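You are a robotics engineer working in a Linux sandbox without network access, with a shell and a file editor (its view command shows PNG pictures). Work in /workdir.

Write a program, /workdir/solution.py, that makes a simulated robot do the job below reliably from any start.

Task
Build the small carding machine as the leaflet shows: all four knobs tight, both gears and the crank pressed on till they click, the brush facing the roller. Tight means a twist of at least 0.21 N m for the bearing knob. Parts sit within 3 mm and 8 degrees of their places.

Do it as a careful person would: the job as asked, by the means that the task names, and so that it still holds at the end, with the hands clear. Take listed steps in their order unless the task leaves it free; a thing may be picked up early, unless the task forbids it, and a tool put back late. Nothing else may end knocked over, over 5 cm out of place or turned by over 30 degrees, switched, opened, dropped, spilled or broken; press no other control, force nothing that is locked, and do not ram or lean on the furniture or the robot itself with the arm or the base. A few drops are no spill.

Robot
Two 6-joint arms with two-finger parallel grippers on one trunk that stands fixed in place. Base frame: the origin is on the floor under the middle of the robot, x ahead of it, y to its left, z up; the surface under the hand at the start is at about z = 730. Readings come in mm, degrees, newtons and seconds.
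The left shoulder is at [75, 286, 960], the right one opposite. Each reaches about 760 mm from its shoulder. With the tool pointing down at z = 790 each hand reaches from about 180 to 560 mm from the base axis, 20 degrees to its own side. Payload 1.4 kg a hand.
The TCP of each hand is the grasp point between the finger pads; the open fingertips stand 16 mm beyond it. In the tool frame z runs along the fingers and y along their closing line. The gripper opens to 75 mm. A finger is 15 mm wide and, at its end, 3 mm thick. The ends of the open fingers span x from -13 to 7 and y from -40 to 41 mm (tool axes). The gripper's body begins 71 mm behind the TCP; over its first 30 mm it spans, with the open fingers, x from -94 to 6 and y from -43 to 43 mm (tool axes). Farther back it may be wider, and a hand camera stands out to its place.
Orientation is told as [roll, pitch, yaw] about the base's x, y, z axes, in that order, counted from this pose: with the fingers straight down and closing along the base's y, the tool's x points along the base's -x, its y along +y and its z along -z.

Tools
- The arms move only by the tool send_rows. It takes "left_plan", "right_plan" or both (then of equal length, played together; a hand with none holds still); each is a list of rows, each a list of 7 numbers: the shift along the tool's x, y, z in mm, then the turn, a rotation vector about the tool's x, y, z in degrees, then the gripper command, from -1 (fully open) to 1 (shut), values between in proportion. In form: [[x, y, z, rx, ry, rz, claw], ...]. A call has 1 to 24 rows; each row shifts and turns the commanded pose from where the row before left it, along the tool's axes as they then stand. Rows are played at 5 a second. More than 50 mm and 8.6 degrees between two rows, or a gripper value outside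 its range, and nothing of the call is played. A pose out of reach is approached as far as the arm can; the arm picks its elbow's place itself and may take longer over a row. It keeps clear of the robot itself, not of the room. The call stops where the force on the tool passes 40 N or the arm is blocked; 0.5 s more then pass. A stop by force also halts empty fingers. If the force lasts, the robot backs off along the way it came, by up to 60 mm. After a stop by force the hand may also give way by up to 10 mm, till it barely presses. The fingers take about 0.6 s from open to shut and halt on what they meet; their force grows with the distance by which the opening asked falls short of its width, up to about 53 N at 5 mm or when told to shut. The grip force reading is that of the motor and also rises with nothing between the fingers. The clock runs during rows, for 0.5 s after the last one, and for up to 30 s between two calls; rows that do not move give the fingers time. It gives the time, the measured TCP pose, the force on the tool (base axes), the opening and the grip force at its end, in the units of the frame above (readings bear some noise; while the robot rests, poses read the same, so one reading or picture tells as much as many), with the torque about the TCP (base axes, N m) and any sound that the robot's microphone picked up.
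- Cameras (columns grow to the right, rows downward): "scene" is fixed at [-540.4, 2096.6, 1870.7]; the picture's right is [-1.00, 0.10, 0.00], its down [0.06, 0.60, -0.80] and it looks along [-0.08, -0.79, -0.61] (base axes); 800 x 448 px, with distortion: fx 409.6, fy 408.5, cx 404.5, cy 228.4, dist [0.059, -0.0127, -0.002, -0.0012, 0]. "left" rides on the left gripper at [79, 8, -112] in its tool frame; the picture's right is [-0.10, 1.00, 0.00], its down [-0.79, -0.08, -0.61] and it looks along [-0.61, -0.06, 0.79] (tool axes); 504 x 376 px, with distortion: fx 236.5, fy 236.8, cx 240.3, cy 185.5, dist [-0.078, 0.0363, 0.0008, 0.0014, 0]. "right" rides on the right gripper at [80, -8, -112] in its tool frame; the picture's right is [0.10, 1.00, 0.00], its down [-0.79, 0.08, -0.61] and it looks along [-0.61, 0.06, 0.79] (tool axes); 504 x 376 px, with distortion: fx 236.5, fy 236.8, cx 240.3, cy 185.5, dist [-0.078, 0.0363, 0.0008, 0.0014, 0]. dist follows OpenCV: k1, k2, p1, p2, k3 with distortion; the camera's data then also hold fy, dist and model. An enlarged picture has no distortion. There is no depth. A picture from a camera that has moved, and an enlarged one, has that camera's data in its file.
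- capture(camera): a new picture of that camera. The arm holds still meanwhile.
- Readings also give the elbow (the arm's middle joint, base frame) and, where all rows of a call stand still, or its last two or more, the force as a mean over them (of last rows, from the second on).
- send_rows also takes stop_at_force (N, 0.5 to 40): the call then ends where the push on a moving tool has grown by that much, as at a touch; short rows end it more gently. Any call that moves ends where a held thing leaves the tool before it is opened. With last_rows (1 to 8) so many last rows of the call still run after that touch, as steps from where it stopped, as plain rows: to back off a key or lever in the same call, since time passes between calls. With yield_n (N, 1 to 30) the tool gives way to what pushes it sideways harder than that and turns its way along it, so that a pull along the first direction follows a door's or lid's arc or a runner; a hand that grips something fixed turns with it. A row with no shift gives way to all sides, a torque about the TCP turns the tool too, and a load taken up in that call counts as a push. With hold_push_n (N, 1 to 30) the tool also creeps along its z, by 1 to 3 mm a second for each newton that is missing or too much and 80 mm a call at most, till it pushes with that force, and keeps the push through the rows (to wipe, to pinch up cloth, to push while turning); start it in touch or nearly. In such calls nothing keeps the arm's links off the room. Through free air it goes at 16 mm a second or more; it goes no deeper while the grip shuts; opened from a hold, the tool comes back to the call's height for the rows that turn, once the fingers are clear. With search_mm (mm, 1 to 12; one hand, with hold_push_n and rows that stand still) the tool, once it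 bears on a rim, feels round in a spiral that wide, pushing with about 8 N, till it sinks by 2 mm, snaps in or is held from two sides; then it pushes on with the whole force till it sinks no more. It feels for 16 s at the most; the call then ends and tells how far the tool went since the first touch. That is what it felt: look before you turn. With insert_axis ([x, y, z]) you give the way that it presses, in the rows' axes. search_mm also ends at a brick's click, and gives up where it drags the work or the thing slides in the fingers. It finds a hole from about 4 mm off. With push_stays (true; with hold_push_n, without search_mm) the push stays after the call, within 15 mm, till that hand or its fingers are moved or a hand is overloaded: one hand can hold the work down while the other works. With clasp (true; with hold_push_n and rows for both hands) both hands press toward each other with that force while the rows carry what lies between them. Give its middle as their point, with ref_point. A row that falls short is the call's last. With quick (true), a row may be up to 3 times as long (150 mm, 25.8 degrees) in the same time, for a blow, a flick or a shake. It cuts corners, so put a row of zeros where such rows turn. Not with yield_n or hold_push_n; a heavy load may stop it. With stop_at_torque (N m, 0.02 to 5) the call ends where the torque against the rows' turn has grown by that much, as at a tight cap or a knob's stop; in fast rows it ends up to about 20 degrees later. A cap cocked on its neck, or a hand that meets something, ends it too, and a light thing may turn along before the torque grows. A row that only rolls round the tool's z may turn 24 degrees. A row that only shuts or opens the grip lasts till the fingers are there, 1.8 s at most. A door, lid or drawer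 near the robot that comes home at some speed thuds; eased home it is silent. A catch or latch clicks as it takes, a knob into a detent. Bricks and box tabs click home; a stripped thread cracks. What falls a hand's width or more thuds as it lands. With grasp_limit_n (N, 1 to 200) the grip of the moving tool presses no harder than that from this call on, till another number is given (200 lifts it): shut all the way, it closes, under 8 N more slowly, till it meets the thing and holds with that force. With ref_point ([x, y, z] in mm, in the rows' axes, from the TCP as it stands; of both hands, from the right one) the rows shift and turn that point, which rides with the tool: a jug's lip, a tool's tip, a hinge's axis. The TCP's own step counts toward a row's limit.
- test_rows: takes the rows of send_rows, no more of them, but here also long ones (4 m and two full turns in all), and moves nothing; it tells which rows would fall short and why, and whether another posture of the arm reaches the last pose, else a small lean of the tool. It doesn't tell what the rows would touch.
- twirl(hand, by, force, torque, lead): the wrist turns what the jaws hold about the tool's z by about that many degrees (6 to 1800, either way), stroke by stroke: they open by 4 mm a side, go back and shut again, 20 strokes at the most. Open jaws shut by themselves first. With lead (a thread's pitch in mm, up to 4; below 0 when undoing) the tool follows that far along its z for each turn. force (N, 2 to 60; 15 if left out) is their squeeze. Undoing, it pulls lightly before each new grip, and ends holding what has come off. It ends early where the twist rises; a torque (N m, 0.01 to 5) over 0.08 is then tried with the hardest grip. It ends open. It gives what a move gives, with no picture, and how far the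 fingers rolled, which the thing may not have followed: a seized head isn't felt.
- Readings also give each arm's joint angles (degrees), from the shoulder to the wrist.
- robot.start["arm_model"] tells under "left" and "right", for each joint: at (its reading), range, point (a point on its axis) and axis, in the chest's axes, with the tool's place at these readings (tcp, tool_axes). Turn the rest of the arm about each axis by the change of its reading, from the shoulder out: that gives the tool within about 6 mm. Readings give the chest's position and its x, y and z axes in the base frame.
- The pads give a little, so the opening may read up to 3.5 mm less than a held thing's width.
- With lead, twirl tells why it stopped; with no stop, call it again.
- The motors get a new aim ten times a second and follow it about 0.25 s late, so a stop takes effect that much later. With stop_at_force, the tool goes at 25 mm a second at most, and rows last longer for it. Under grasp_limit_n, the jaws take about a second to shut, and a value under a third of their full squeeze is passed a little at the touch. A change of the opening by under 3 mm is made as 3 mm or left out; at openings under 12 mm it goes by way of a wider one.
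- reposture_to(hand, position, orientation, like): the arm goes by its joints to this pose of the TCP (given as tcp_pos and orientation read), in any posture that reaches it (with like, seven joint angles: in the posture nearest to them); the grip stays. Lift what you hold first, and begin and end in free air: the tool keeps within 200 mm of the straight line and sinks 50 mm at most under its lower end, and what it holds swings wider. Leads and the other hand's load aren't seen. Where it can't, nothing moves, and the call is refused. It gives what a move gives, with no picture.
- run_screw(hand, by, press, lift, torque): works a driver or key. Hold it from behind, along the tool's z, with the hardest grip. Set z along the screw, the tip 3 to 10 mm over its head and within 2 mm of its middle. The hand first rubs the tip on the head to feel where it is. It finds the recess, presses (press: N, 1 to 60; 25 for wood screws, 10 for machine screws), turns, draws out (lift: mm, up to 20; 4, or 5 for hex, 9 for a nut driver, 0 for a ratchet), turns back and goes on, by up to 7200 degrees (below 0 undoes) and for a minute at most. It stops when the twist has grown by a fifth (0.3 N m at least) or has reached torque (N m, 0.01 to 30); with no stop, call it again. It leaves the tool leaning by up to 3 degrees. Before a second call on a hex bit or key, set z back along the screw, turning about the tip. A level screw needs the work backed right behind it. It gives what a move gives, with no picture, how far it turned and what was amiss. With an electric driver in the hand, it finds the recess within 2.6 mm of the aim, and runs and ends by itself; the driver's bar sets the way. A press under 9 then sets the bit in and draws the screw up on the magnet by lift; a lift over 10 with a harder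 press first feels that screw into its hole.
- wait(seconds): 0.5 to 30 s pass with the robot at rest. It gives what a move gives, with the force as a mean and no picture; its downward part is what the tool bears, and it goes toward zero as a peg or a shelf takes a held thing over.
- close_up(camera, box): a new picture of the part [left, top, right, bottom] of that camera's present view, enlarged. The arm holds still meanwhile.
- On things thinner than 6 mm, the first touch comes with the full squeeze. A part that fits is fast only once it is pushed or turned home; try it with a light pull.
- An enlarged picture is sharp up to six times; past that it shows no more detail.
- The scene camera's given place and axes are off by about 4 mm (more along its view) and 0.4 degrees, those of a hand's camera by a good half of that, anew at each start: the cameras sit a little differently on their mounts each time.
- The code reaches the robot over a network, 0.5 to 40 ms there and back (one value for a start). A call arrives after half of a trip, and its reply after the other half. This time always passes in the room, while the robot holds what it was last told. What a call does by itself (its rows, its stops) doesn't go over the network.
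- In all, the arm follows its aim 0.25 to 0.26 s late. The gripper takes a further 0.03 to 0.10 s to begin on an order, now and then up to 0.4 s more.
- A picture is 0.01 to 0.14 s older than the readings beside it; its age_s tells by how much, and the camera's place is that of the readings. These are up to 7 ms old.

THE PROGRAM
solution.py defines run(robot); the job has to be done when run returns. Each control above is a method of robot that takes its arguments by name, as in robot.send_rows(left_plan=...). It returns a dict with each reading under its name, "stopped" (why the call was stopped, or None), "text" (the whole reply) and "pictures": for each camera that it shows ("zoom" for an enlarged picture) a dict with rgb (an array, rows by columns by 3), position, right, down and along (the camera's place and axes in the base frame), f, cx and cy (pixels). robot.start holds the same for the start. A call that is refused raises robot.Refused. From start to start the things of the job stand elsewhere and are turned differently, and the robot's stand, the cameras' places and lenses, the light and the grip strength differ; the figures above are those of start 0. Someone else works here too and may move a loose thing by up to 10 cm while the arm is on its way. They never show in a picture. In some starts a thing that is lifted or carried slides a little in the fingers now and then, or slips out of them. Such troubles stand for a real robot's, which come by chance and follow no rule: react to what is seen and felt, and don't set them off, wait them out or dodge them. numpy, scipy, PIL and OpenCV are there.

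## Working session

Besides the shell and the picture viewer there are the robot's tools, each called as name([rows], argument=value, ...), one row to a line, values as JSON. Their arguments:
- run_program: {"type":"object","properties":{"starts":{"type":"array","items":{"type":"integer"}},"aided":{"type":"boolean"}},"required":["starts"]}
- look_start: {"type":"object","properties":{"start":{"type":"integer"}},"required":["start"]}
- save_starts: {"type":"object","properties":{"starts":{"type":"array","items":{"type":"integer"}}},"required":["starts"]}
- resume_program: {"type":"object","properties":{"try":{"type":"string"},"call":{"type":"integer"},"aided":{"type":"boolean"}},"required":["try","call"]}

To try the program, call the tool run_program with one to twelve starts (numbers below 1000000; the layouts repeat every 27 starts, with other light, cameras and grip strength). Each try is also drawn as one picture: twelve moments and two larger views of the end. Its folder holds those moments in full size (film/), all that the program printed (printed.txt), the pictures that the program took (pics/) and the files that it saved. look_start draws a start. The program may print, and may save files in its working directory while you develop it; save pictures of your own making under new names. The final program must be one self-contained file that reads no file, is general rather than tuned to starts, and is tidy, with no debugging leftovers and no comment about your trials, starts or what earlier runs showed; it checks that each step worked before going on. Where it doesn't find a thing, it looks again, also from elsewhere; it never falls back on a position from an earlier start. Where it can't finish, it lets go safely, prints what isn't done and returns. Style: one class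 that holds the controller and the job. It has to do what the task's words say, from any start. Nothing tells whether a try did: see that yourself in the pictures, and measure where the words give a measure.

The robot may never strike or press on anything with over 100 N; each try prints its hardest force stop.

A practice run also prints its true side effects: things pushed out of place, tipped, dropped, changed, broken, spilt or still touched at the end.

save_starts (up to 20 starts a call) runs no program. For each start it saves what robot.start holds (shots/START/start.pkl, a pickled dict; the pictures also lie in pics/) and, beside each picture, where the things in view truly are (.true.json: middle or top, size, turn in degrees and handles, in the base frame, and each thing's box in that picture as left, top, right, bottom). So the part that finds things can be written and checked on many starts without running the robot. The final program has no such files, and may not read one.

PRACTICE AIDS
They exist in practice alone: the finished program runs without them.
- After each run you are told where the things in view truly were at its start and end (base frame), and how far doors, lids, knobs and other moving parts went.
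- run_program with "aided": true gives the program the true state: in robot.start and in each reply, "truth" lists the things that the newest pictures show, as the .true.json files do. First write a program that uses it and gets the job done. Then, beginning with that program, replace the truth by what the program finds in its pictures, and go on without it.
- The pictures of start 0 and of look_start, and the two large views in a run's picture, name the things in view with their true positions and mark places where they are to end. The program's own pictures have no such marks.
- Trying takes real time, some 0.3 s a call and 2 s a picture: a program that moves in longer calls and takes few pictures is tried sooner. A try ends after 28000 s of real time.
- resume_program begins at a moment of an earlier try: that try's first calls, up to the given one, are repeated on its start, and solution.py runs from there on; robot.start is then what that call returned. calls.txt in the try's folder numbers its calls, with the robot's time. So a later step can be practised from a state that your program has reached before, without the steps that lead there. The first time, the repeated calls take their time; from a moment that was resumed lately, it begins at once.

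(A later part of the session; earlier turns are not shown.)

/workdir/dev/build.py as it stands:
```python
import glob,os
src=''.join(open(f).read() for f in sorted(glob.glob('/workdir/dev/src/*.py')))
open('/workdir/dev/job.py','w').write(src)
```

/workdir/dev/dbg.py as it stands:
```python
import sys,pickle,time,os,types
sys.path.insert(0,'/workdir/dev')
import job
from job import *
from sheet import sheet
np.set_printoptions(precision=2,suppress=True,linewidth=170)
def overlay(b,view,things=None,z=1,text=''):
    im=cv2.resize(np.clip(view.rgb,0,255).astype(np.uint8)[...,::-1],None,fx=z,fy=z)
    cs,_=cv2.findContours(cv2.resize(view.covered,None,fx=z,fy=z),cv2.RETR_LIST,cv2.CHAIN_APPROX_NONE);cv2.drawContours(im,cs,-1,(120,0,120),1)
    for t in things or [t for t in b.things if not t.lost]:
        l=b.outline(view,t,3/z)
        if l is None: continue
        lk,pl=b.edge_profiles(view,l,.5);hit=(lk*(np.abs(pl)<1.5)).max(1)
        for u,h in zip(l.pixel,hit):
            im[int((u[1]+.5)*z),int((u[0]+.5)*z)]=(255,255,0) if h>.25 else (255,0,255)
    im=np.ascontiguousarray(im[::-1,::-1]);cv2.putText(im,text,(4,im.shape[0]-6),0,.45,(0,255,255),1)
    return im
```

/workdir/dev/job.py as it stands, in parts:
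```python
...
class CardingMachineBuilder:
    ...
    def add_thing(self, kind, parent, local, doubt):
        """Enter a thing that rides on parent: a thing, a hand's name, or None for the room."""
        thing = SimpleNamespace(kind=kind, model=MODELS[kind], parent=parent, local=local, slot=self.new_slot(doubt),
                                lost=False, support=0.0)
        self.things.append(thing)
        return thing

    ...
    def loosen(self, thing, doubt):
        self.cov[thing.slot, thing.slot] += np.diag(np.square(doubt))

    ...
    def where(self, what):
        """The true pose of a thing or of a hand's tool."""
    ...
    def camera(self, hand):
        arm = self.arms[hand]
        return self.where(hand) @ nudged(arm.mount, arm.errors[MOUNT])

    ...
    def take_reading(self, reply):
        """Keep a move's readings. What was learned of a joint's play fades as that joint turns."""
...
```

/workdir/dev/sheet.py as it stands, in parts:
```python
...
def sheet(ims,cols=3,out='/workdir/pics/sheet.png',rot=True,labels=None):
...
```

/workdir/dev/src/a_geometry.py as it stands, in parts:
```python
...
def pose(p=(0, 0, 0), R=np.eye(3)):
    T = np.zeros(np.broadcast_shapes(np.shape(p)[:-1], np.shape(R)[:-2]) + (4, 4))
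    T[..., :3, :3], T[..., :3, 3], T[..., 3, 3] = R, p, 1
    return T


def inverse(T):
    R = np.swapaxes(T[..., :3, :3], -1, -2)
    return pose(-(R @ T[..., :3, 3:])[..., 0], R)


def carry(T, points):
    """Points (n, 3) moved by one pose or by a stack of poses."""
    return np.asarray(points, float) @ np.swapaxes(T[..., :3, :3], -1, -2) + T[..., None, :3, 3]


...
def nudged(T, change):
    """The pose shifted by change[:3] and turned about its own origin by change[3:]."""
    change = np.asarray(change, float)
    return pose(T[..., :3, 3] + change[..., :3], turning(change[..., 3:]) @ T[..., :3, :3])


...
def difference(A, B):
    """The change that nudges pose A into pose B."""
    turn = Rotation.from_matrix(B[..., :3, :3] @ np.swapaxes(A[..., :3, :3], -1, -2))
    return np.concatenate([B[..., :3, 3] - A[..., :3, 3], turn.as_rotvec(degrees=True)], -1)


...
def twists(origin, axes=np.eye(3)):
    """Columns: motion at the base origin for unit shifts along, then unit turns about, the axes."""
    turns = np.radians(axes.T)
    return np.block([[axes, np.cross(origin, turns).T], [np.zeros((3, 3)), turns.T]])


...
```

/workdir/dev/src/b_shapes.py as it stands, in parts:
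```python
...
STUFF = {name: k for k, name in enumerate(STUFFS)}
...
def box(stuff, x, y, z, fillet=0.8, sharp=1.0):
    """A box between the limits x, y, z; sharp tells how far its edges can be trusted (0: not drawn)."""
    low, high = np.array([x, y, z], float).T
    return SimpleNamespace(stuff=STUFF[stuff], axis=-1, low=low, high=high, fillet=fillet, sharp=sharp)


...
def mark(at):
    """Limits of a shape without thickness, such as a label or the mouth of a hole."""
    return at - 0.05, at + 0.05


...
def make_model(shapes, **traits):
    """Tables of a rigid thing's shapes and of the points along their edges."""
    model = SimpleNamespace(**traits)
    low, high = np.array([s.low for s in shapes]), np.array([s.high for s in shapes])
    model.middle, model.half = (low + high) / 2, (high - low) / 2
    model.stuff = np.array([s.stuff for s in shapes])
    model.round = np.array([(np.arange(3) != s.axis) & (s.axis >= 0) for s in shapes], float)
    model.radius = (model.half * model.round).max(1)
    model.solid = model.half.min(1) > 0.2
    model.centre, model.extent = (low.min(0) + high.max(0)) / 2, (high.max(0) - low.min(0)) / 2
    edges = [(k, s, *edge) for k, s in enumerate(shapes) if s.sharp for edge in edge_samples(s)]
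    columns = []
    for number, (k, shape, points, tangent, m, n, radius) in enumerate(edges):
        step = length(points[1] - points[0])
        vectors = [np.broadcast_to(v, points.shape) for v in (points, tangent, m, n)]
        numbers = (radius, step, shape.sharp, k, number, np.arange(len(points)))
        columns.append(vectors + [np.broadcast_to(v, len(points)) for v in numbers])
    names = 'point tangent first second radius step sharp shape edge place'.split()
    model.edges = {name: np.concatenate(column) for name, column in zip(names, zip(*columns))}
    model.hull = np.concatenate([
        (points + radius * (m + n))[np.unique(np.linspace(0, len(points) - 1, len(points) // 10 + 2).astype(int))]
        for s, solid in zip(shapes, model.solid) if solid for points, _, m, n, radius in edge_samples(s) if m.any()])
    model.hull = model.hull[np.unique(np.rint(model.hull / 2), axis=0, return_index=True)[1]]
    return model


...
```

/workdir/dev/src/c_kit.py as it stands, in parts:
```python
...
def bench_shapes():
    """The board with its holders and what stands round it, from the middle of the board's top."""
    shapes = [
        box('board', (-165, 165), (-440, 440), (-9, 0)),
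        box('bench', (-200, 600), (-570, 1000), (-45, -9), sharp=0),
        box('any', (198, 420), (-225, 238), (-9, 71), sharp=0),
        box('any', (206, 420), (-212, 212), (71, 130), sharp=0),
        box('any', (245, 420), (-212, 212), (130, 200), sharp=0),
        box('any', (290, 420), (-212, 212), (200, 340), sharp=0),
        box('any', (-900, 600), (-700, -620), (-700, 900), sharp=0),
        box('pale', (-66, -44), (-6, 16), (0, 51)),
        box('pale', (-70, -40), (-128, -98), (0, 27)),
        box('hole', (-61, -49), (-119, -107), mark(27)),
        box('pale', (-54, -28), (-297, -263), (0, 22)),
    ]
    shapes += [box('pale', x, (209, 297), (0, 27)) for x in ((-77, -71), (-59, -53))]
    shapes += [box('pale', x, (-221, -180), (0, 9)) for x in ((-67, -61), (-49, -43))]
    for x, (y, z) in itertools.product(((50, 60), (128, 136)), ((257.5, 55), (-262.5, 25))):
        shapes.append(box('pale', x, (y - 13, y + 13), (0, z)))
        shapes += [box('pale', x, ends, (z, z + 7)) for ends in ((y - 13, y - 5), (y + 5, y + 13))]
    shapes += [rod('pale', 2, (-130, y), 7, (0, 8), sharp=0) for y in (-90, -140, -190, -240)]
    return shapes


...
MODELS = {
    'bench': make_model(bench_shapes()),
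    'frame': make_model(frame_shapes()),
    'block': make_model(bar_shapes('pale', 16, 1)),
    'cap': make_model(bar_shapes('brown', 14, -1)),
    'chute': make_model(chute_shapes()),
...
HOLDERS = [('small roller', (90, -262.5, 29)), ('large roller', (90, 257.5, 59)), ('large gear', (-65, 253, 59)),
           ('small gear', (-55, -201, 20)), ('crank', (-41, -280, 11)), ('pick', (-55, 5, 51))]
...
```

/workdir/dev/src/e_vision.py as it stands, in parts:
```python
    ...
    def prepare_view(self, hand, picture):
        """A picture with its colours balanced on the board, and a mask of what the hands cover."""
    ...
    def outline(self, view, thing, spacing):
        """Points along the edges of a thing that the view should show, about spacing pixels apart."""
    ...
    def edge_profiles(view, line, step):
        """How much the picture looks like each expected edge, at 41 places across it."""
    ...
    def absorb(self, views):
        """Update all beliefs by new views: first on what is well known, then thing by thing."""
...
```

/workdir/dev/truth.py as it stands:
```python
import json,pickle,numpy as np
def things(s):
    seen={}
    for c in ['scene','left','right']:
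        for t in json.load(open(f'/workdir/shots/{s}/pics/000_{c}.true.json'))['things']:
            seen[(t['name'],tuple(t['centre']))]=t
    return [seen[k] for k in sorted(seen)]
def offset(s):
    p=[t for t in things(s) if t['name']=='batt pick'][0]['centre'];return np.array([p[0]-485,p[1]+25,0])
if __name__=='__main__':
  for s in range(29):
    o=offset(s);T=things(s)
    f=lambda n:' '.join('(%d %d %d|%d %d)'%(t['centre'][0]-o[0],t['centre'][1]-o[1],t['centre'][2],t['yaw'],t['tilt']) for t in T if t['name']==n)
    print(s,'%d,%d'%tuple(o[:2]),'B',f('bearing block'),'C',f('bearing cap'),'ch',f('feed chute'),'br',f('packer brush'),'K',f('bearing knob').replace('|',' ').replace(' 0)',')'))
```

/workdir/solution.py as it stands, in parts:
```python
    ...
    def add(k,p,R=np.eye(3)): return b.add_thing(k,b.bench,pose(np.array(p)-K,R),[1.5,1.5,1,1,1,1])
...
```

run_program(starts=[22])

```text
start 22: the program ran to its end; ended at 336 s after 273 calls; force stops 0; side effects: none; picture: runs/014_start22/film.png
truly, at the start (base frame, mm): feed chute middle [314.0, 145.0, 749.0], turned -2.0 degrees; bearing block middle [395.0, 378.0, 747.0], turned 0.0 degrees; bearing cap middle [395.0, -338.0, 746.0], turned 0.0 degrees; brass washer middle [260.0, -70.0, 749.0], turned -90.0 degrees; brass washer middle [260.0, -120.0, 749.0], turned -90.0 degrees; bearing block middle [374.0, 474.0, 744.0], turned 171.0 degrees; bearing cap middle [395.0, -386.0, 746.0], turned 0.0 degrees; brass washer middle [260.0, -170.0, 749.0], turned -90.0 degrees; brass washer middle [260.0, -220.0, 749.0], turned -90.0 degrees; large carding roller middle [467.0, 277.0, 798.0], turned -90.0 degrees; small carding roller middle [474.0, -243.0, 768.0],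 turned -90.0 degrees; packer brush middle [335.0, -93.0, 777.0], turned -90.0 degrees; batt pick middle [335.0, 25.0, 793.0], turned -90.0 degrees; bearing knob middle [264.0, 246.0, 755.0], turned -121.0 degrees; bearing knob middle [353.0, -23.0, 755.0], turned 92.0 degrees; bearing knob middle [210.0, -129.0, 746.0], turned 163.0 degrees
truly, at the end (base frame, mm): feed chute middle [314.0, 145.0, 749.0], turned -2.0 degrees; bearing block middle [395.0, 378.0, 747.0], turned 0.0 degrees; bearing cap middle [395.0, -338.0, 746.0], turned 0.0 degrees; brass washer middle [260.0, -70.0, 749.0], turned -90.0 degrees; brass washer middle [260.0, -120.0, 749.0], turned -90.0 degrees; bearing block middle [374.0, 474.0, 744.0], turned 171.0 degrees; bearing cap middle [395.0, -386.0, 746.0], turned 0.0 degrees; brass washer middle [260.0, -170.0, 749.0], turned -90.0 degrees; brass washer middle [260.0, -220.0, 749.0], turned -90.0 degrees; large carding roller middle [467.0, 277.0, 798.0], turned -90.0 degrees; small carding roller middle [474.0, -243.0, 768.0], turned -90.0 degrees; packer brush middle [335.0, -93.0, 777.0], turned -90.0 degrees; batt pick middle [335.0, 25.0, 793.0], turned -90.0 degrees; bearing knob middle [264.0, 246.0, 755.0], turned -121.0 degrees; bearing knob middle [353.0, -23.0, 755.0], turned 92.0 degrees; bearing knob middle [210.0, -129.0, 746.0], turned 163.0 degrees
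frame 0.65/378 large roller 0.24/12 [ 0.74 -1.36  0.65 -1.23  1.1   2.14]
left 115 frame 0.68/401 [ 0.78 -1.22  0.44 -1.1   1.29  2.11]
left 115 frame 0.61/454 [ 0.69 -1.34  0.44 -1.25  1.24  1.98]
left 214 bench 0.38/30 frame 0.69/74 large roller 0.62/103 large gear 0.35/31 [ 0.72 -1.27  0.72 -1.32  1.14  1.84]
left 214 bench 0.15/90 frame 0.62/62 large roller 0.50/191 [ 0.63 -1.49  0.46 -1.3   1.02  1.72]
left 219 bench 0.33/108 frame 0.01/29 large roller 0.47/155 block 0.66/79 block 0.65/35 [ 0.64 -1.35  0.52 -1.34  1.    1.76]
left 219 bench 0.38/105 frame 0.71/34 large roller 0.57/203 block 0.73/64 [ 0.62 -1.45  0.88 -1.42  1.05  1.74]
left 204 bench 0.43/145 large roller 0.61/16 large gear 0.53/105 block 0.70/107 [ 0.63 -1.26  0.8  -1.44  1.01  1.77]
left 204 bench 0.46/131 large gear 0.41/121 block 0.57/133 knob 0.73/44 [ 0.64 -1.28  0.84 -1.45  1.01  1.79]
left 149 chute 0.68/394 [ 0.57 -1.32  0.92 -1.5   0.94  1.78]
left 149 chute 0.78/475 [ 0.58 -1.3   0.89 -1.49  0.95  1.79]
left 148 large gear 0.29/10 chute 0.62/407 [ 0.57 -1.3   0.92 -1.49  0.95  1.78]
left 148 frame 0.10/49 chute 0.52/425 [ 0.58 -1.29  1.1  -1.47  0.97  1.78]
left 68 chute 0.11/96 knob 0.56/202 [ 0.55 -1.32  1.2  -1.48  0.95  1.75]
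left 68 bench 0.18/36 knob 0.58/193 [ 0.54 -1.29  1.22 -1.45  0.96  1.75]
left 288 bench 0.53/60 large gear 0.38/18 block 0.68/251 [ 0.52 -1.29  1.26 -1.47  0.94  1.71]
left 288 bench 0.46/73 large gear 0.28/21 block 0.66/273 [ 0.51 -1.28  1.28 -1.49  0.92  1.69]
left 208 bench 0.74/164 frame 0.19/51 pick 0.53/91 brush 0.07/10 knob 0.74/38 [ 0.49 -1.24  1.17 -1.55  0.91  1.68]
left 208 bench 0.96/109 frame 0.19/50 pick 0.60/97 chute 0.08/14 knob 0.76/93 [ 0.5  -1.23  1.14 -1.52  0.93  1.68]
left 158 bench 0.14/95 frame 0.05/29 brush 0.07/236 knob 0.63/57 [ 0.52 -1.21  1.1  -1.55  0.95  1.7 ]
left 158 bench 0.60/69 small gear 0.20/28 washer 0.77/67 washer 0.71/45 washer 0.01/28 washer 0.76/52 brush 0.08/253 knob 0.70/67 [ 0.53 -1.21  1.1  -1.57  0.93  1.7 ]
left 218 bench 0.60/65 frame 0.65/330 chute 0.56/66 knob 0.81/19 [ 0.53 -1.2   1.1  -1.59  0.94  1.71]
left 218 bench 1.00/11 frame 0.82/414 [ 0.54 -1.22  1.17 -1.56  0.95  1.72]
left 143 bench 0.66/126 frame 0.70/511 small roller 0.40/80 cap 0.89/27 cap 0.77/31 [ 0.53 -1.22  1.21 -1.58  0.94  1.71]
left 143 bench 0.91/11 frame 0.78/443 [ 0.52 -1.21  1.17 -1.6   0.94  1.7 ]
left 230 frame 0.63/379 [ 0.52 -1.22  1.19 -1.58  0.93  1.7 ]
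left 230 frame 0.80/437 [ 0.52 -1.28  1.32 -1.56  0.93  1.71]
```

```bash
cd /workdir; head -40 runs/014_start22/printed.txt | cut -c1-150
```

```text
right 202 frame 0.78/373 pick 0.42/59 knob 0.94/11 [ 0.99 -0.74  0.34 -0.38  1.75 -2.2 ]
right 202 bench 0.57/104 frame 0.77/416 chute 0.54/26 brush 0.08/62 knob 0.76/23 [ 1.01 -0.84  0.43 -0.66  1.82 -2.4 ]
right 232 bench 0.90/13 frame 0.64/537 [ 0.82 -0.44  0.37 -0.76  1.73 -2.68]
right 232 bench 0.97/15 frame 0.92/415 [ 0.8  -0.72  0.48 -0.84  1.74 -2.72]
right 129 frame 0.52/497 [ 0.68 -0.67  0.83 -0.97  1.61 -2.86]
right 129 frame 0.81/506 [ 0.72 -0.56  0.78 -0.88  1.56 -2.84]
right 268 bench 0.51/65 small gear 0.27/40 brush 0.18/270 knob 0.73/18 [ 0.7  -0.57  0.69 -0.91  1.58 -2.81]
right 268 bench 0.17/114 frame 0.44/227 brush 0.08/201 knob 0.75/63 [ 0.66 -1.02  0.88 -0.92  1.55 -2.85]
right 267 bench 0.01/96 frame 0.16/62 brush 0.10/210 [ 0.58 -0.98  0.46 -0.95  1.55 -2.97]
right 267 bench 0.08/105 frame 0.05/36 brush 0.07/239 knob 0.71/98 [ 0.6  -1.05  0.28 -0.97  1.58 -2.97]
right 293 bench 0.40/91 small roller 0.45/11 crank 0.52/135 washer 0.15/15 [ 0.6  -1.04  0.45 -1.02  1.56 -2.96]
right 293 bench 0.63/118 crank 0.46/177 cap 0.99/11 [ 0.58 -1.11  0.47 -1.03  1.5  -2.97]
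right 293 bench 0.61/170 small gear 0.18/13 crank 0.52/137 [ 0.56 -1.12  0.44 -1.04  1.49 -2.96]
right 293 bench 0.45/175 small gear 0.28/45 crank 0.52/187 [ 0.54 -1.15  0.38 -1.01  1.45 -2.98]
right 193 bench 0.47/110 small gear 0.34/98 [ 0.53 -1.08  0.28 -0.99  1.42 -2.96]
right 193 bench 0.47/101 small gear 0.28/116 [ 0.53 -0.97  0.28 -1.02  1.42 -2.94]
right 340 bench 0.41/114 small roller 0.55/118 [ 0.55 -0.96  0.32 -1.    1.39 -2.92]
right 340 bench 0.28/157 frame 0.03/38 small roller 0.38/130 [ 0.52 -0.88  0.27 -0.99  1.34 -2.94]
right 340 bench 0.33/131 small roller 0.53/128 cap 0.97/22 [ 0.54 -0.94  0.44 -0.98  1.32 -2.91]
right 340 bench 0.42/118 small roller 0.44/95 crank 0.34/25 cap 0.98/81 [ 0.53 -0.88  0.42 -0.98  1.32 -2.91]
right 122 bench 0.34/39 washer 0.72/90 washer 0.51/107 knob 0.48/72 [ 0.53 -0.94  0.58 -1.    1.33 -2.91]
right 122 bench 1.00/28 washer 0.81/98 washer 0.65/122 brush 0.09/19 knob 0.89/28 [ 0.51 -0.99  0.81 -1.04  1.31 -2.93]
right 53 bench 0.30/43 brush 0.20/43 knob 0.59/178 [ 0.49 -1.03  0.84 -1.03  1.34 -2.95]
right 53 bench 0.01/18 pick 0.34/66 knob 0.69/167 [ 0.5  -1.    0.85 -1.01  1.35 -2.94]
right 53 bench 0.13/51 brush 0.12/75 knob 0.55/180 [ 0.48 -0.96  0.93 -1.01  1.33 -2.96]
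right 53 bench 0.42/48 brush 0.03/26 knob 0.48/189 [ 0.49 -0.86  0.86 -1.01  1.34 -2.94]
right 190 bench 0.94/111 frame 0.22/50 pick 0.64/102 knob 0.77/78 [ 0.49 -0.85  0.85 -0.99  1.34 -2.95]
right 190 bench 0.85/126 frame 0.35/171 pick 0.57/89 knob 0.69/107 [ 0.51 -0.82  0.72 -1.01  1.36 -2.92]
right 334 bench 0.94/186 crank 0.59/110 cap 0.87/220 cap 0.92/247 [ 0.51 -0.81  0.74 -1.01  1.34 -2.91]
right 334 bench 0.78/157 crank 0.62/165 cap 0.75/187 cap 0.89/193 [ 0.5  -0.81  0.58 -1.02  1.31 -2.89]
right 203 frame 0.75/360 [ 0.5  -0.78  0.56 -1.04  1.29 -2.91]
right 203 bench 0.53/96 frame 0.75/278 large roller 0.44/11 large gear 0.57/11 chute 0.64/64 [ 0.49 -0.77  0.55 -1.04  1.29 -2.92]
right 121 bench 0.36/73 frame 0.66/406 large roller 0.45/32 [ 0.48 -0.8   0.57 -1.04  1.3  -2.93]
right 121 bench 0.43/92 frame 0.62/348 large roller 0.51/66 [ 0.49 -0.86  0.73 -1.03  1.29 -2.92]
right 227 frame 0.83/390 [ 0.49 -0.89  0.87 -1.03  1.28 -2.92]
right 227 frame 0.74/447 brush 0.01/24 [ 0.49 -0.86  0.86 -1.03  1.27 -2.94]
left 216 bench 0.09/19 frame 0.82/299 small roller 0.62/12 knob 0.69/16 [ 0.64 -1.5   0.63 -1.14  1.11  2.21]
left 216 frame 0.85/310 [ 0.8  -1.04  0.41 -1.11  1.26  2.15]
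left 115 bench 0.27/27 frame 0.66/427 [ 0.82 -1.35  0.68 -1.33  1.14  2.15]
left 115 bench 0.66/26 frame 0.65/378 large roller 0.24/12 [ 0.74 -1.36  0.65 -1.23  1.1   2.14]
```

View /workdir/runs/014_start22/s0.png

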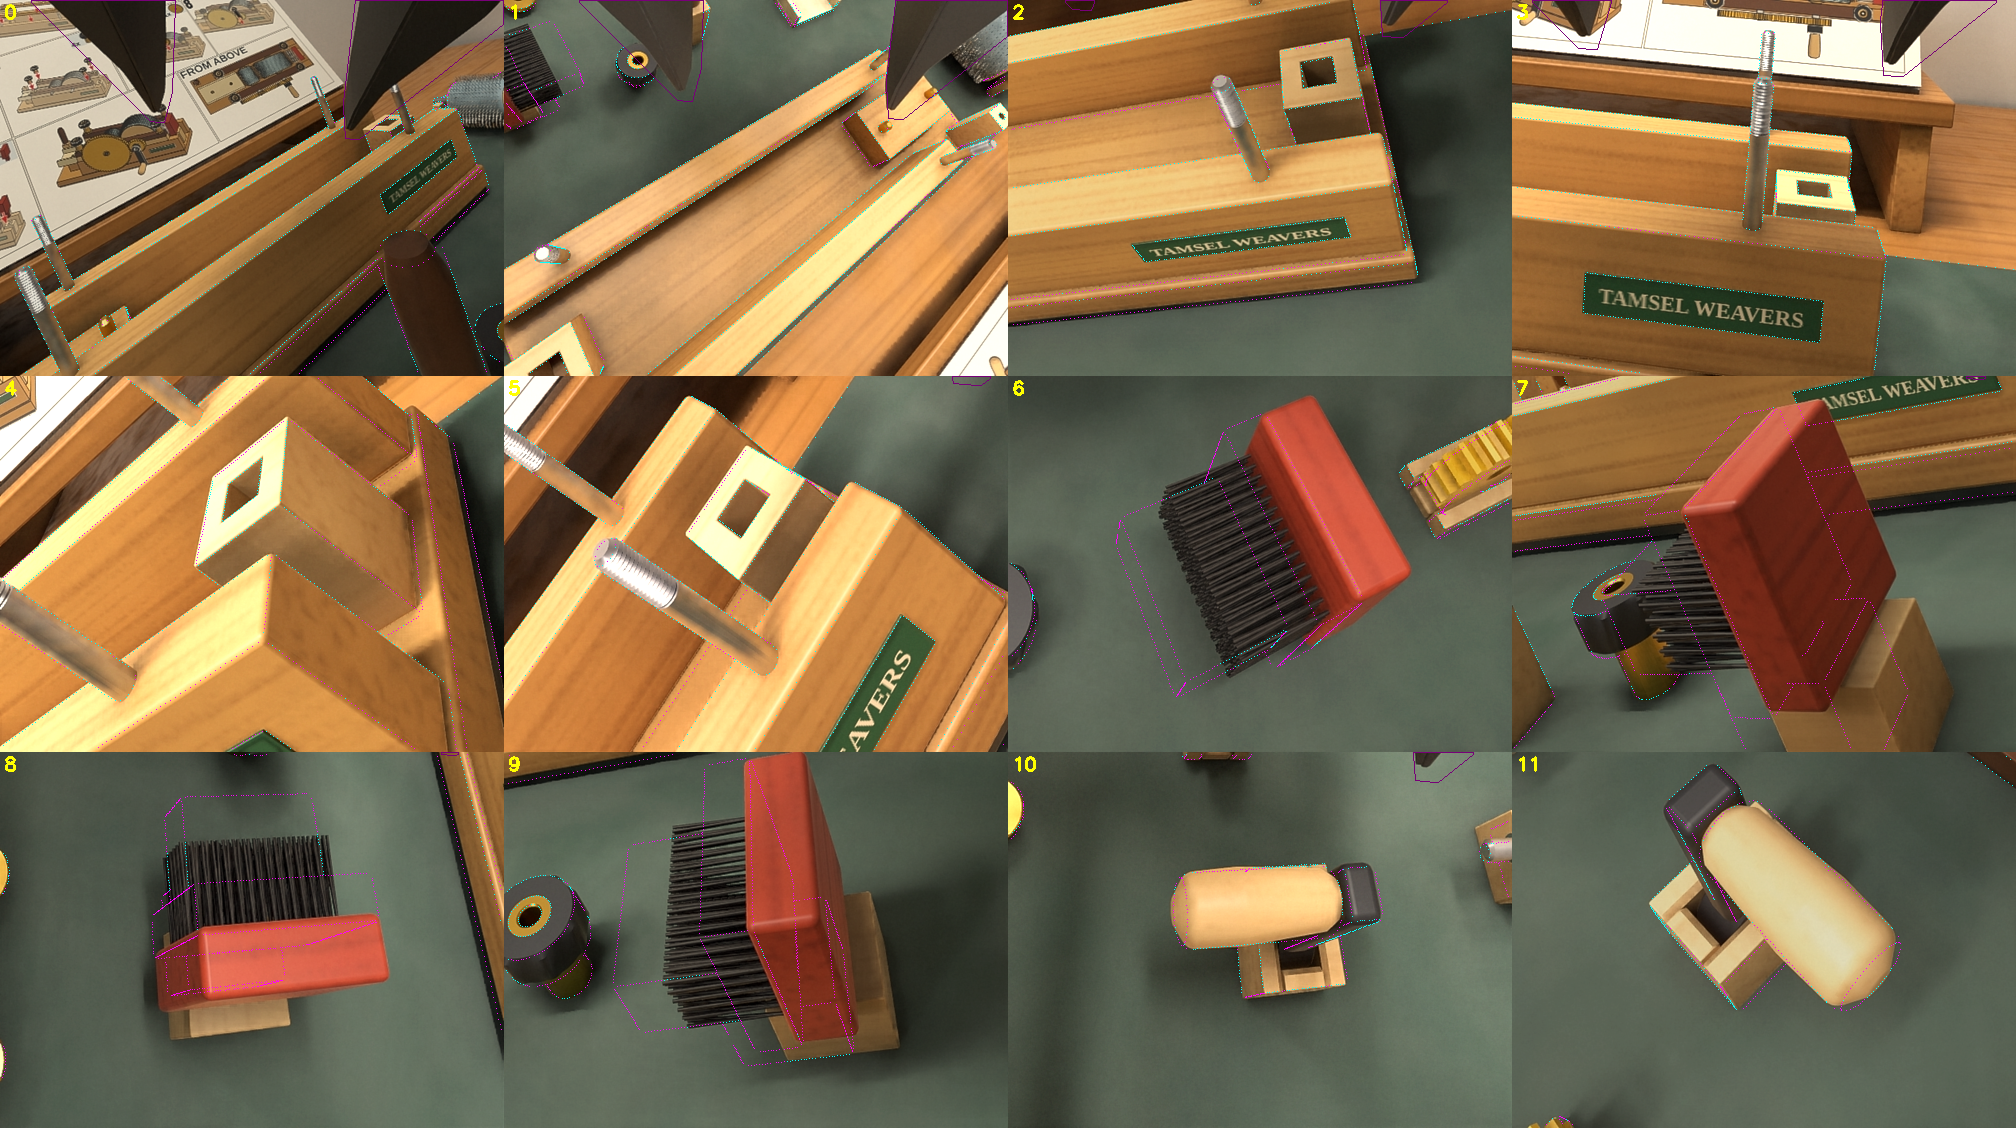

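```bash
cd /workdir/dev; python3 - <<'E'
s=open('src/c_kit.py').read()
s=s.replace("""box('pale', (-70, -40), (-128, -98), (0, 27)),
        box('hole', (-61, -49), (-119, -107), mark(27)),""","""box('pale', (-70, -40), (-141, -111), (0, 27)),
        box('hole', (-61, -49), (-132, -120), mark(27)),""")
open('src/c_kit.py','w').write(s)
s=open('src/b_shapes.py').read()
s=s.replace("model = SimpleNamespace(**traits)","model = SimpleNamespace(shapes=shapes, **traits)")
open('src/b_shapes.py','w').write(s)
E
python3 build.py; cat > ba.py <<'E'
from dbg import *
import scipy.sparse as sp
from truth import offset
def replay(run='014_start22',s=22):
    start,init,log=pickle.load(open(f'/workdir/runs/{run}/log.pkl','rb'))
    b=CardingMachineBuilder(types.SimpleNamespace(start=start));o=offset(s)
    b.bench=b.add_thing('bench',None,init[0][1],[.1,.1,.1,.01,.01,.01])
    b.frame=b.add_thing('frame',b.bench,pose([95,-15,0]),[1,1,.1,.05,.05,.3])
    for k,p in HOLDERS: b.add_thing(k,b.bench,pose(p),[.7,.7,.3,1,1,1])
    for k,T in init[12:]:
        if k=='brush': T=pose([-55,-126.5,27])
        b.add_thing(k,b.bench,T,[1.5,1.5,1,1,1,1])
    b.things[13].local=nudged(b.things[13].local,[0,0,0,0,0,0]);b.loosen(b.things[13],[1,1,1,13,3,1])
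    views=[];pend=[]
    def flush():
        if not pend: return
        vs=[b.prepare_view(h,p) for h,p in pend[::-1]]
        for v in vs: b.absorb([v])
        for v in vs: v.T=b.camera(v.hand);v.grp=len(views);v.reading=b.reading;v.n=n;v.blurred={}
        views.append(vs);pend.clear()
    for n,(kind,h,a,r) in enumerate(log):
        if kind=='pic':
            if pend and pend[0][0]!=h: flush()
            pend.append((h,a))
        else: flush();b.take_reading(r)
    flush()
    return b,views,log
def bundle(b,views,widths,vary=True):
    kinds=list(MODELS);base={};N=0
    for k in kinds: base[k]=N;N+=6*len(MODELS[k].shapes)
    NT=N;N+=6*len(b.things);NV=N;N+=6*len(views)
    for width in widths:
        H=np.zeros((N,N));g=np.zeros(N)
        for vi,vs in enumerate(views):
          for v in vs:
            b.camera=lambda h:v.T
            for ti,t in enumerate(b.things):
                l=b.outline(v,t,5)
                if l is None: continue
                step=1 if width>3 else .5
                lk,pl=b.edge_profiles(v,l,step);n=len(lk);r=np.arange(n)
                tol=np.sqrt((width*np.maximum(l.scale/3,.5))**2+.5)
                fit=lk*np.exp(-.5*(pl/tol[:,None])**2);j=fit.argmax(1);hit=np.minimum(fit[r,j]/.5,1)**2;e=pl[r,j]
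                w=hit/(.25+(1+np.bincount(l.edge,hit)[l.edge]/3)*(.09+(.1*l.scale)**2)/l.sharp**2)
                T=b.where(t);m=t.model;G=l.lever[:,:3]@T[:3,:3];U=((carry(inverse(T),l.point)-m.middle[l.shape])/(2*m.half[l.shape])+.5).clip(0,1)
                rows=np.c_[G*(1-U),G*U,l.lever@twists(T[:3,3]),-l.lever@twists(v.T[:3,3])]
                cols=np.c_[base[t.kind]+6*l.shape[:,None]+np.arange(6),np.tile(np.r_[NT+6*ti+np.arange(6),NV+6*vi+np.arange(6)],(n,1))]
                A=sp.csr_matrix((rows.ravel(),(np.repeat(r,18),cols.ravel())),(n,N));h=(A.T@sp.diags(w)@A).tocoo();np.add.at(H,(h.row,h.col),h.data);g+=A.T@(w*e)
            v.blurred={}
        info=np.diag(H).copy()
        def tie(idx,c):
            x=np.zeros(N);x[idx]=c;nz=np.flatnonzero(x);H[np.ix_(nz,nz)]+=np.outer(x[nz],x[nz])*1e5
        d=np.r_[np.full(NT,1. if vary else 1e8),np.tile([1,1,1,1,1,1.],len(b.things)),np.tile([.05]*3+[1]*3,len(views))]
        for k in kinds:
            for i,s in enumerate(MODELS[k].shapes):
                o=base[k]+6*i
                if s.axis>=0:
                    a,c=[x for x in range(3) if x!=s.axis];tie([o+a,o+3+c,o+3+a,o+c],[1,1,-1,-1])
                if (s.high-s.low).min()<.3: a=(s.high-s.low).argmin();tie([o+a,o+3+a],[1,-1])
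        for k in ('block','cap'): d[base[k]+np.array([1,4])]=1e6
        d[base['bench']+5]=1e6
        for ti,t in enumerate(b.things):
            if t.kind in('bench','frame'): d[NT+6*ti:NT+6*ti+6]=1e7
            elif t.kind=='washer': d[NT+6*ti:NT+6*ti+6]=1e3
        dx=np.linalg.solve(H+np.diag(d),g)
        for k in kinds:
            S=MODELS[k].shapes
            for i,s in enumerate(S): o=base[k]+6*i;s.low=s.low+dx[o:o+3];s.high=s.high+dx[o+3:o+6]
            MODELS[k]=make_model(S)
        for ti,t in enumerate(b.things):
            t.model=MODELS[t.kind]
            if t.kind not in('bench','frame'): t.local=nudged(t.local,dx[NT+6*ti:NT+6*ti+6])
        for vi,vs in enumerate(views):
            for v in vs: v.T=nudged(v.T,dx[NV+6*vi:NV+6*vi+6])
    return info,base
def show(b,info,base):
    names=list(STUFF)
    for k in MODELS:
        print('--',k,[difference(np.eye(4),t.local).round(1).tolist() for t in b.things if t.kind==k])
        for i,s in enumerate(MODELS[k].shapes):
            if not s.sharp: continue
            o=base[k]+6*i;f=lambda j,v:'%.1f%s'%(v,'?' if info[o+j]<15 else '')
            if s.axis<0: print('  ',names[s.stuff],' | '.join(f(a,s.low[a])+' '+f(a+3,s.high[a]) for a in range(3)))
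            else:
                kk=[a for a in range(3) if a!=s.axis];print('  ',names[s.stuff],'c',((s.low+s.high)[kk]/2).round(1),'r %.2f'%((s.high-s.low)[kk].mean()/2),f(s.axis,s.low[s.axis]),f(s.axis+3,s.high[s.axis]))
if __name__=='__main__':
    b,views,log=replay()
    bundle(b,views,[3,2],False)
    info,base=bundle(b,views,[5,4,4,3,3,2,2,1.5,1,1])
    show(b,info,base)
    ims=[]
    for vs in views:
        v=vs[-1];b.camera=lambda h:v.T;ims.append(overlay(b,v))
    pickle.dump([(vs[0].hand,vs[0].T,vs[0].reading,vs[0].n) for vs in views],open('cams22.pkl','wb'))
    for i in range(0,len(ims),12): sheet(ims[i:i+12],4,f'/workdir/pics/s{i//12}.png',rot=False,labels=list(range(i,i+12)))
E
time python3 ba.py
```

```text
-- bench [[390.4, 19.9, 739.0, 0.0, 0.0, 0.0]]
   board -164.7 164.7 | -439.7 439.2 | -0.1? -0.0
   pale -65.9 -43.7 | -6.4 15.7 | 1.0 52.6
   pale -69.9 -39.7 | -140.4 -110.2 | 1.1 26.9
   hole -61.5? -47.0? | -133.1 -120.0? | 27.0? 27.1
   pale -53.5 -28.3 | -297.3 -263.0 | 1.0 22.7
   pale -76.5 -71.3 | 208.3 300.6 | 0.9 27.3
   pale -58.2 -53.3 | 208.4 300.6 | 0.7? 27.2
   pale -66.3 -61.3 | -220.5 -179.9 | 1.1 9.9
   pale -48.3 -43.3 | -220.6 -179.9 | 0.9 10.1
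   pale 52.5 58.4 | 246.7 270.3 | -5.8? 55.5
   pale 51.6 61.1 | 246.4 255.7? | 55.5 61.5
   pale 52.2 59.2? | 263.7? 269.4? | 57.9? 61.0
   pale 43.8 52.1 | -276.1 -248.3 | 1.2 31.3
   pale 48.1 60.5 | -276.1 -268.0 | 27.9? 31.5
   pale 51.7 60.7 | -259.0 -248.8? | 31.0 31.6
   pale 128.8? 136.7 | 245.2 270.6? | -0.5? 52.9?
   pale 128.3? 136.3 | 242.0? 254.1? | 55.3 61.5
   pale 128.0? 136.0? | 262.5? 270.5? | 55.0? 62.0?
   pale 127.8 136.0 | -276.2 -248.3 | 0.4 31.2
   pale 128.0 135.7 | -276.1 -268.2 | 31.1? 31.3
   pale 128.0 136.2 | -256.6 -247.9 | 30.4 31.0
-- frame [[95.6, -15.2, -0.2, -0.0, -0.3, -0.0]]
   oak -52.6 51.7 | -150.5 185.2 | 8.1 22.4
   oak -20.2 19.9 | 84.9 159.8 | 22.6 48.4
   pale -14.1 14.1 | -144.3 -116.1 | 22.6 62.6
   hole -6.1 6.1 | -136.4 -123.9 | 62.3? 62.4
   pale 33.6 50.1 | 163.7 180.0 | 22.3 74.4
   hole c [ 42.  171.8] r 2.36 74.1? 74.2
   label -49.6? -49.5 | -131.2 -59.2 | 38.4 51.3
   oak -49.2 -31.1 | -148.0 123.7 | 23.1 66.5
   oak 30.8 49.2 | -148.0 123.7 | 22.5 65.8
   steel c [ -39.8 -108.2] r 2.95 66.1 114.1
   steel c [-39.7 107.8] r 2.91 66.2 114.0
   steel c [  40.2 -108.2] r 3.01 65.6 113.2
   steel c [ 40.2 107.8] r 3.01 65.8 113.3
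   brass c [-0.1 94.8] r 3.42 47.8 57.3
   brass c [ -0.2 149.8] r 3.45 47.8 57.3
-- block [[5.0, 358.0, 7.0, 0.4, -0.3, 90.1], [-15.9, 452.8, 3.8, -7.5, -9.6, -98.8]]
   pale -9.7 8.8 | -121.0 121.0 | -6.2 9.6
   hole c [   0.9 -107. ] r 4.70 -8.0? -7.9?
   hole c [  -0.4 -108. ] r 3.29 9.1? 9.2
   hole c [  1.7 106.9] r 6.60 -6.7? -6.6
   hole c [ -0.4 107.9] r 3.53 9.4? 9.5
   pale -9.7? 8.8 | -51.0? -37.3? | 4.7? 4.8
   pale -9.3 8.6 | 35.9? 44.4? | 4.5? 4.6
-- cap [[5.0, -406.7, 7.2, -0.6, 0.8, 89.9], [5.0, -358.7, 7.4, -0.9, 1.0, 89.9]]
   brown -8.7 9.6 | -121.0 121.0 | -6.8 7.1
   hole c [  -0.9 -106.4] r 3.80 -7.7? -7.6?
   hole c [   0.5 -107.9] r 3.23 6.9? 7.0
   hole c [  0.1 107.8] r 4.00 -7.7? -7.6?
   hole c [  0.4 108. ] r 3.49 6.8? 6.9
   brown -8.6? 8.9 | -44.4? -36.1? | -5.2? -5.1?
   brown -8.6? 6.6? | 32.6? 39.6? | -7.0? -6.9?
-- chute [[-75.7, 124.7, 2.4, -0.2, 0.0, 87.8]]
   cream -26.3 26.0 | -56.2 56.1 | -1.3 4.0
   cream -26.6 -22.1 | -56.0 56.1 | 3.1 18.0
   cream 21.7 26.1 | -55.8 56.0 | 3.8 18.2
   hole c [ -0.2 -27.5] r 3.83 3.8? 3.9
   hole c [ -0.2 -27.5] r 3.83 3.8? 3.9
   hole c [ 1.1 27.2] r 3.78 0.5? 0.6?
   hole c [-0.3 27.5] r 3.88 3.9? 4.0
-- small roller [[89.7, -263.1, 29.6, 1.8, -0.2, 0.3]]
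   pale c [ 0.1 -0.1] r 17.86 -26.7 27.2
   brass c [ 0.2 -0. ] r 12.73 -26.8? -26.7
   steel c [-0.5  0.4] r 4.19 -53.6 52.0
   steel c [ 0.2 -0.2] r 3.31 -63.9 -53.5
-- large roller [[89.7, 257.2, 59.2, -1.3, 0.0, 0.1]]
   pale c [-0.1 -0.1] r 48.05 -26.3 27.2
   brass c [-0.1  0.1] r 12.75 -26.6? -26.5
   steel c [-0.1  0.1] r 4.86 -53.5 52.2
   steel c [0. 0.] r 3.57 -76.7 -54.8
-- washer [[-130.2, -90.4, 7.8, 0.1, 0.3, 0.0], [-130.2, -140.3, 7.9, 0.4, 0.2, 0.1], [-130.1, -190.5, 7.8, -0.3, 0.2, -0.1], [-130.2, -240.3, 7.8, -0.2, 0.5, -0.0]]
   brass c [0.4 0. ] r 10.79 0.8 4.9
   hole c [0.4 0.2] r 4.21 0.3? 0.4
   hole c [ 0.4 -0. ] r 4.03 5.0? 5.1
-- knob [[-179.8, -149.3, -8.7, -0.7, -0.3, -2.5], [-126.1, 225.8, 0.4, -0.5, 0.0, -4.8], [-37.3, -43.3, 0.5, -0.8, 0.2, 3.4]]
   brass c [ 0.3 -0.2] r 7.39 0.3 16.2
   black c [ 0.2 -0.4] r 13.98 21.5 33.1
   brass c [ 0.3 -0.6] r 6.58 33.3? 33.4
   hole c [-0.4  0.8] r 5.25 33.4? 33.5
-- large gear [[-64.8, 253.2, 59.8, 5.2, -0.3, 0.1]]
   yellow c [-1.4 -1. ] r 60.08 -5.1 5.3
   brass c [-0.1  0. ] r 7.89 -5.2? -5.1
   hole c [0.6 1. ] r 5.10 -6.1? -6.0
   brass c [-0.  -0.2] r 7.38 5.0? 5.1
   hole c [0.8 0.8] r 2.85 6.1? 6.2
-- small gear [[-56.0, -201.3, 22.1, 0.6, 2.0, -1.0]]
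   yellow c [ 0.1 -0.8] r 22.40 -4.8 5.6
   brass c [ 0.8 -1. ] r 9.14 -5.8? -5.7
   hole c [0.6 2.9] r 4.40 -5.4? -5.3
   brass c [-2.1  0.4] r 5.47 5.2? 5.3?
   hole c [ 0.1 -0.9] r 3.31 5.6? 5.7?
-- crank [[-40.6, -280.3, 11.8, 0.1, -2.0, 0.5]]
   black c [-0.2 -0.3] r 12.44 -6.5 5.7
   black -4.7 2.7 | -6.7 6.8 | 0.3? 62.0
   pale c [ 0.4 55.5] r 8.10 -42.0 -6.0
-- pick [[-55.8, 4.8, 52.1, -0.3, -0.5, -8.9]]
   brown c [ 1.2 -0.2] r 7.05 0.6 55.0
   steel c [-2.   0.1] r 2.53 -49.0? 0.6?
-- brush [[-54.5, -125.5, 27.0, -0.2, -0.2, 0.1]]
   red -4.9? 3.7? | -6.6 5.0? | -25.0? 0.2?
   red -24.0 23.5 | -7.6 7.9 | 0.6 49.3
   black -19.3 21.5 | 8.2? 32.1 | 9.6 30.6
real	1m2.821s
user	1m19.788s
sys	0m0.612s
```

View /workdir/pics/s1.png

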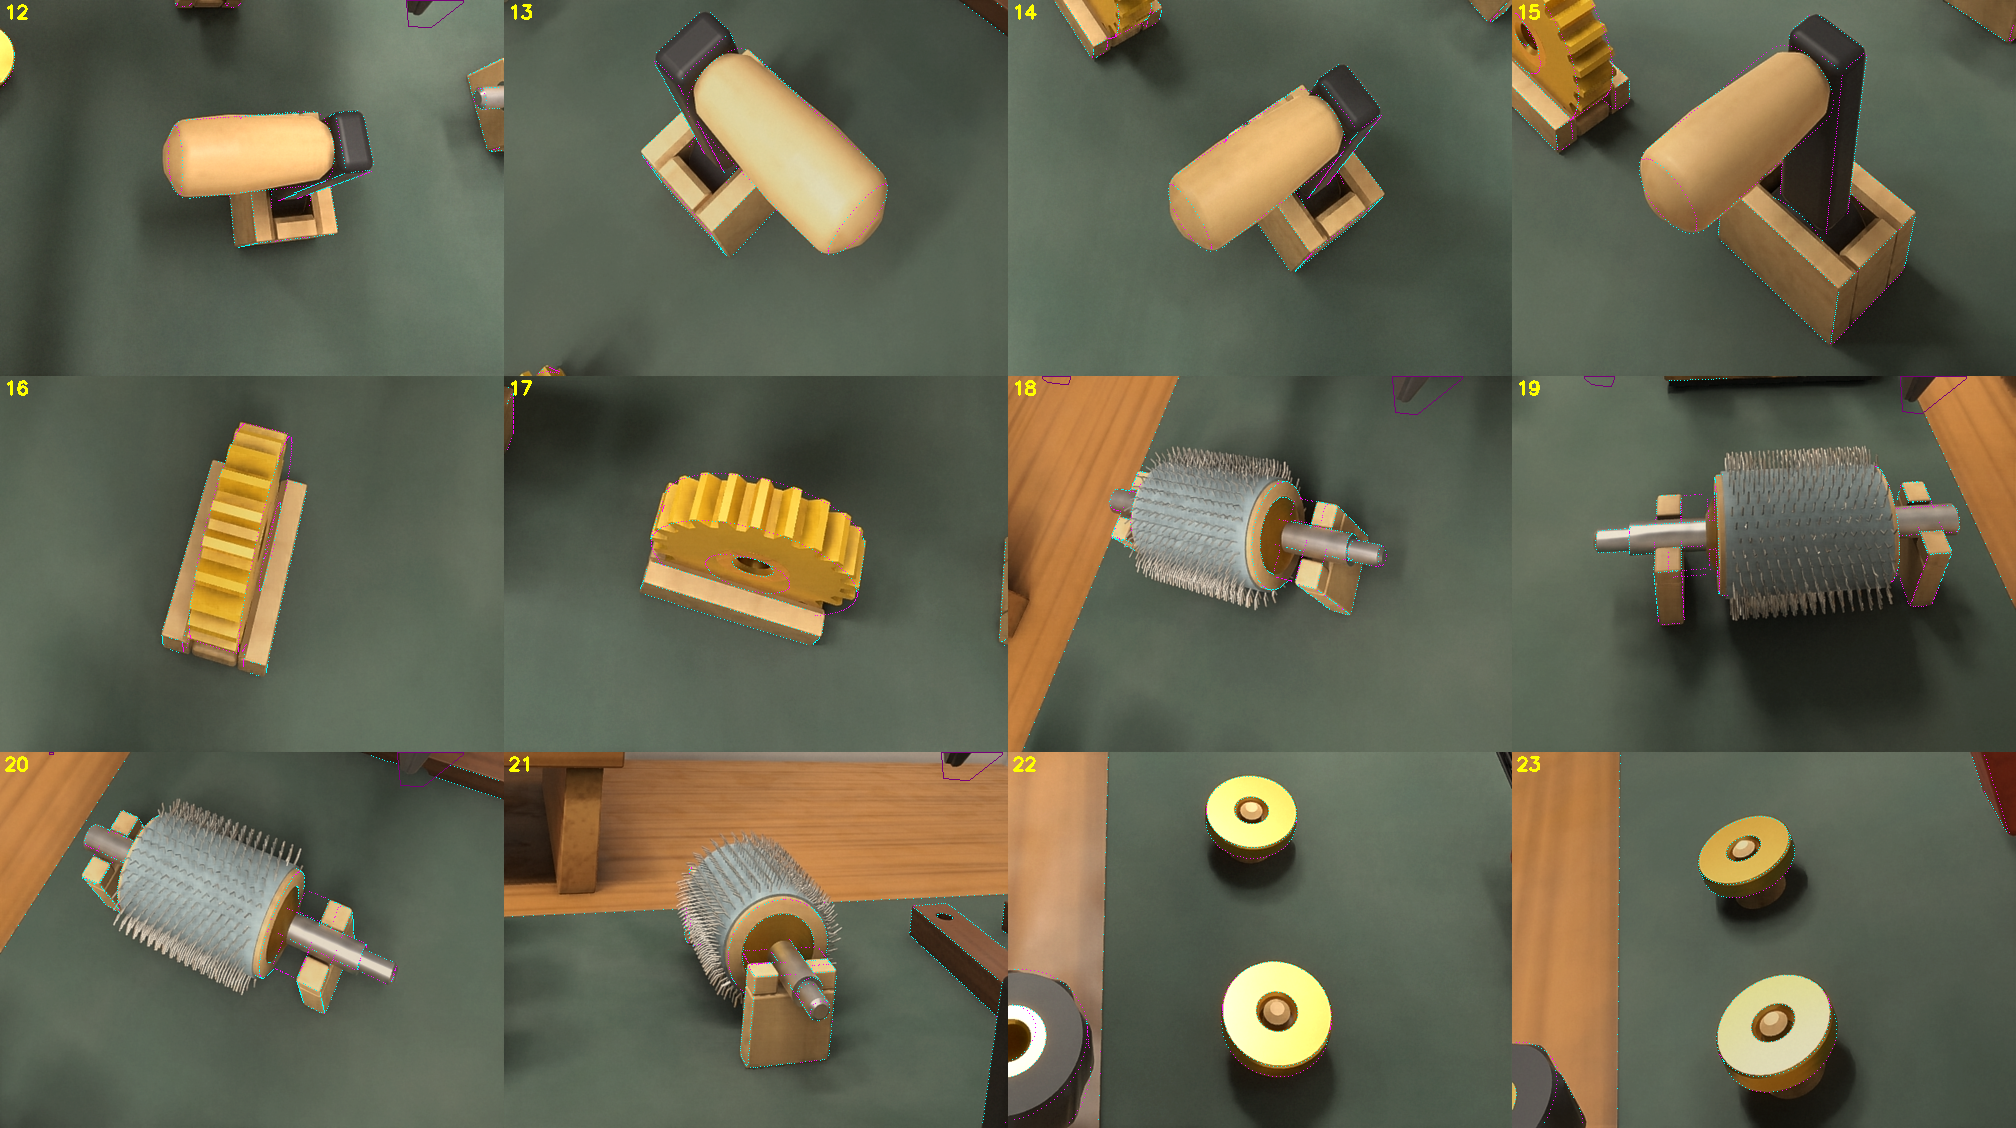

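```bash
cd /workdir; python3 -c "
import cv2,numpy as np
def g(k):
    im=cv2.imread(f'pics/s{k//12}.png');k%=12;return im[k//4*376:k//4*376+376,k%4*504:k%4*504+504]
ks=[45,46,47,48,49,50,52,56,57,58,59,29]
cv2.imwrite('pics/sheet.png',np.vstack([np.hstack([g(k) for k in ks[i:i+4]]) for i in (0,4,8)]))"
```

```text
(no output)
```

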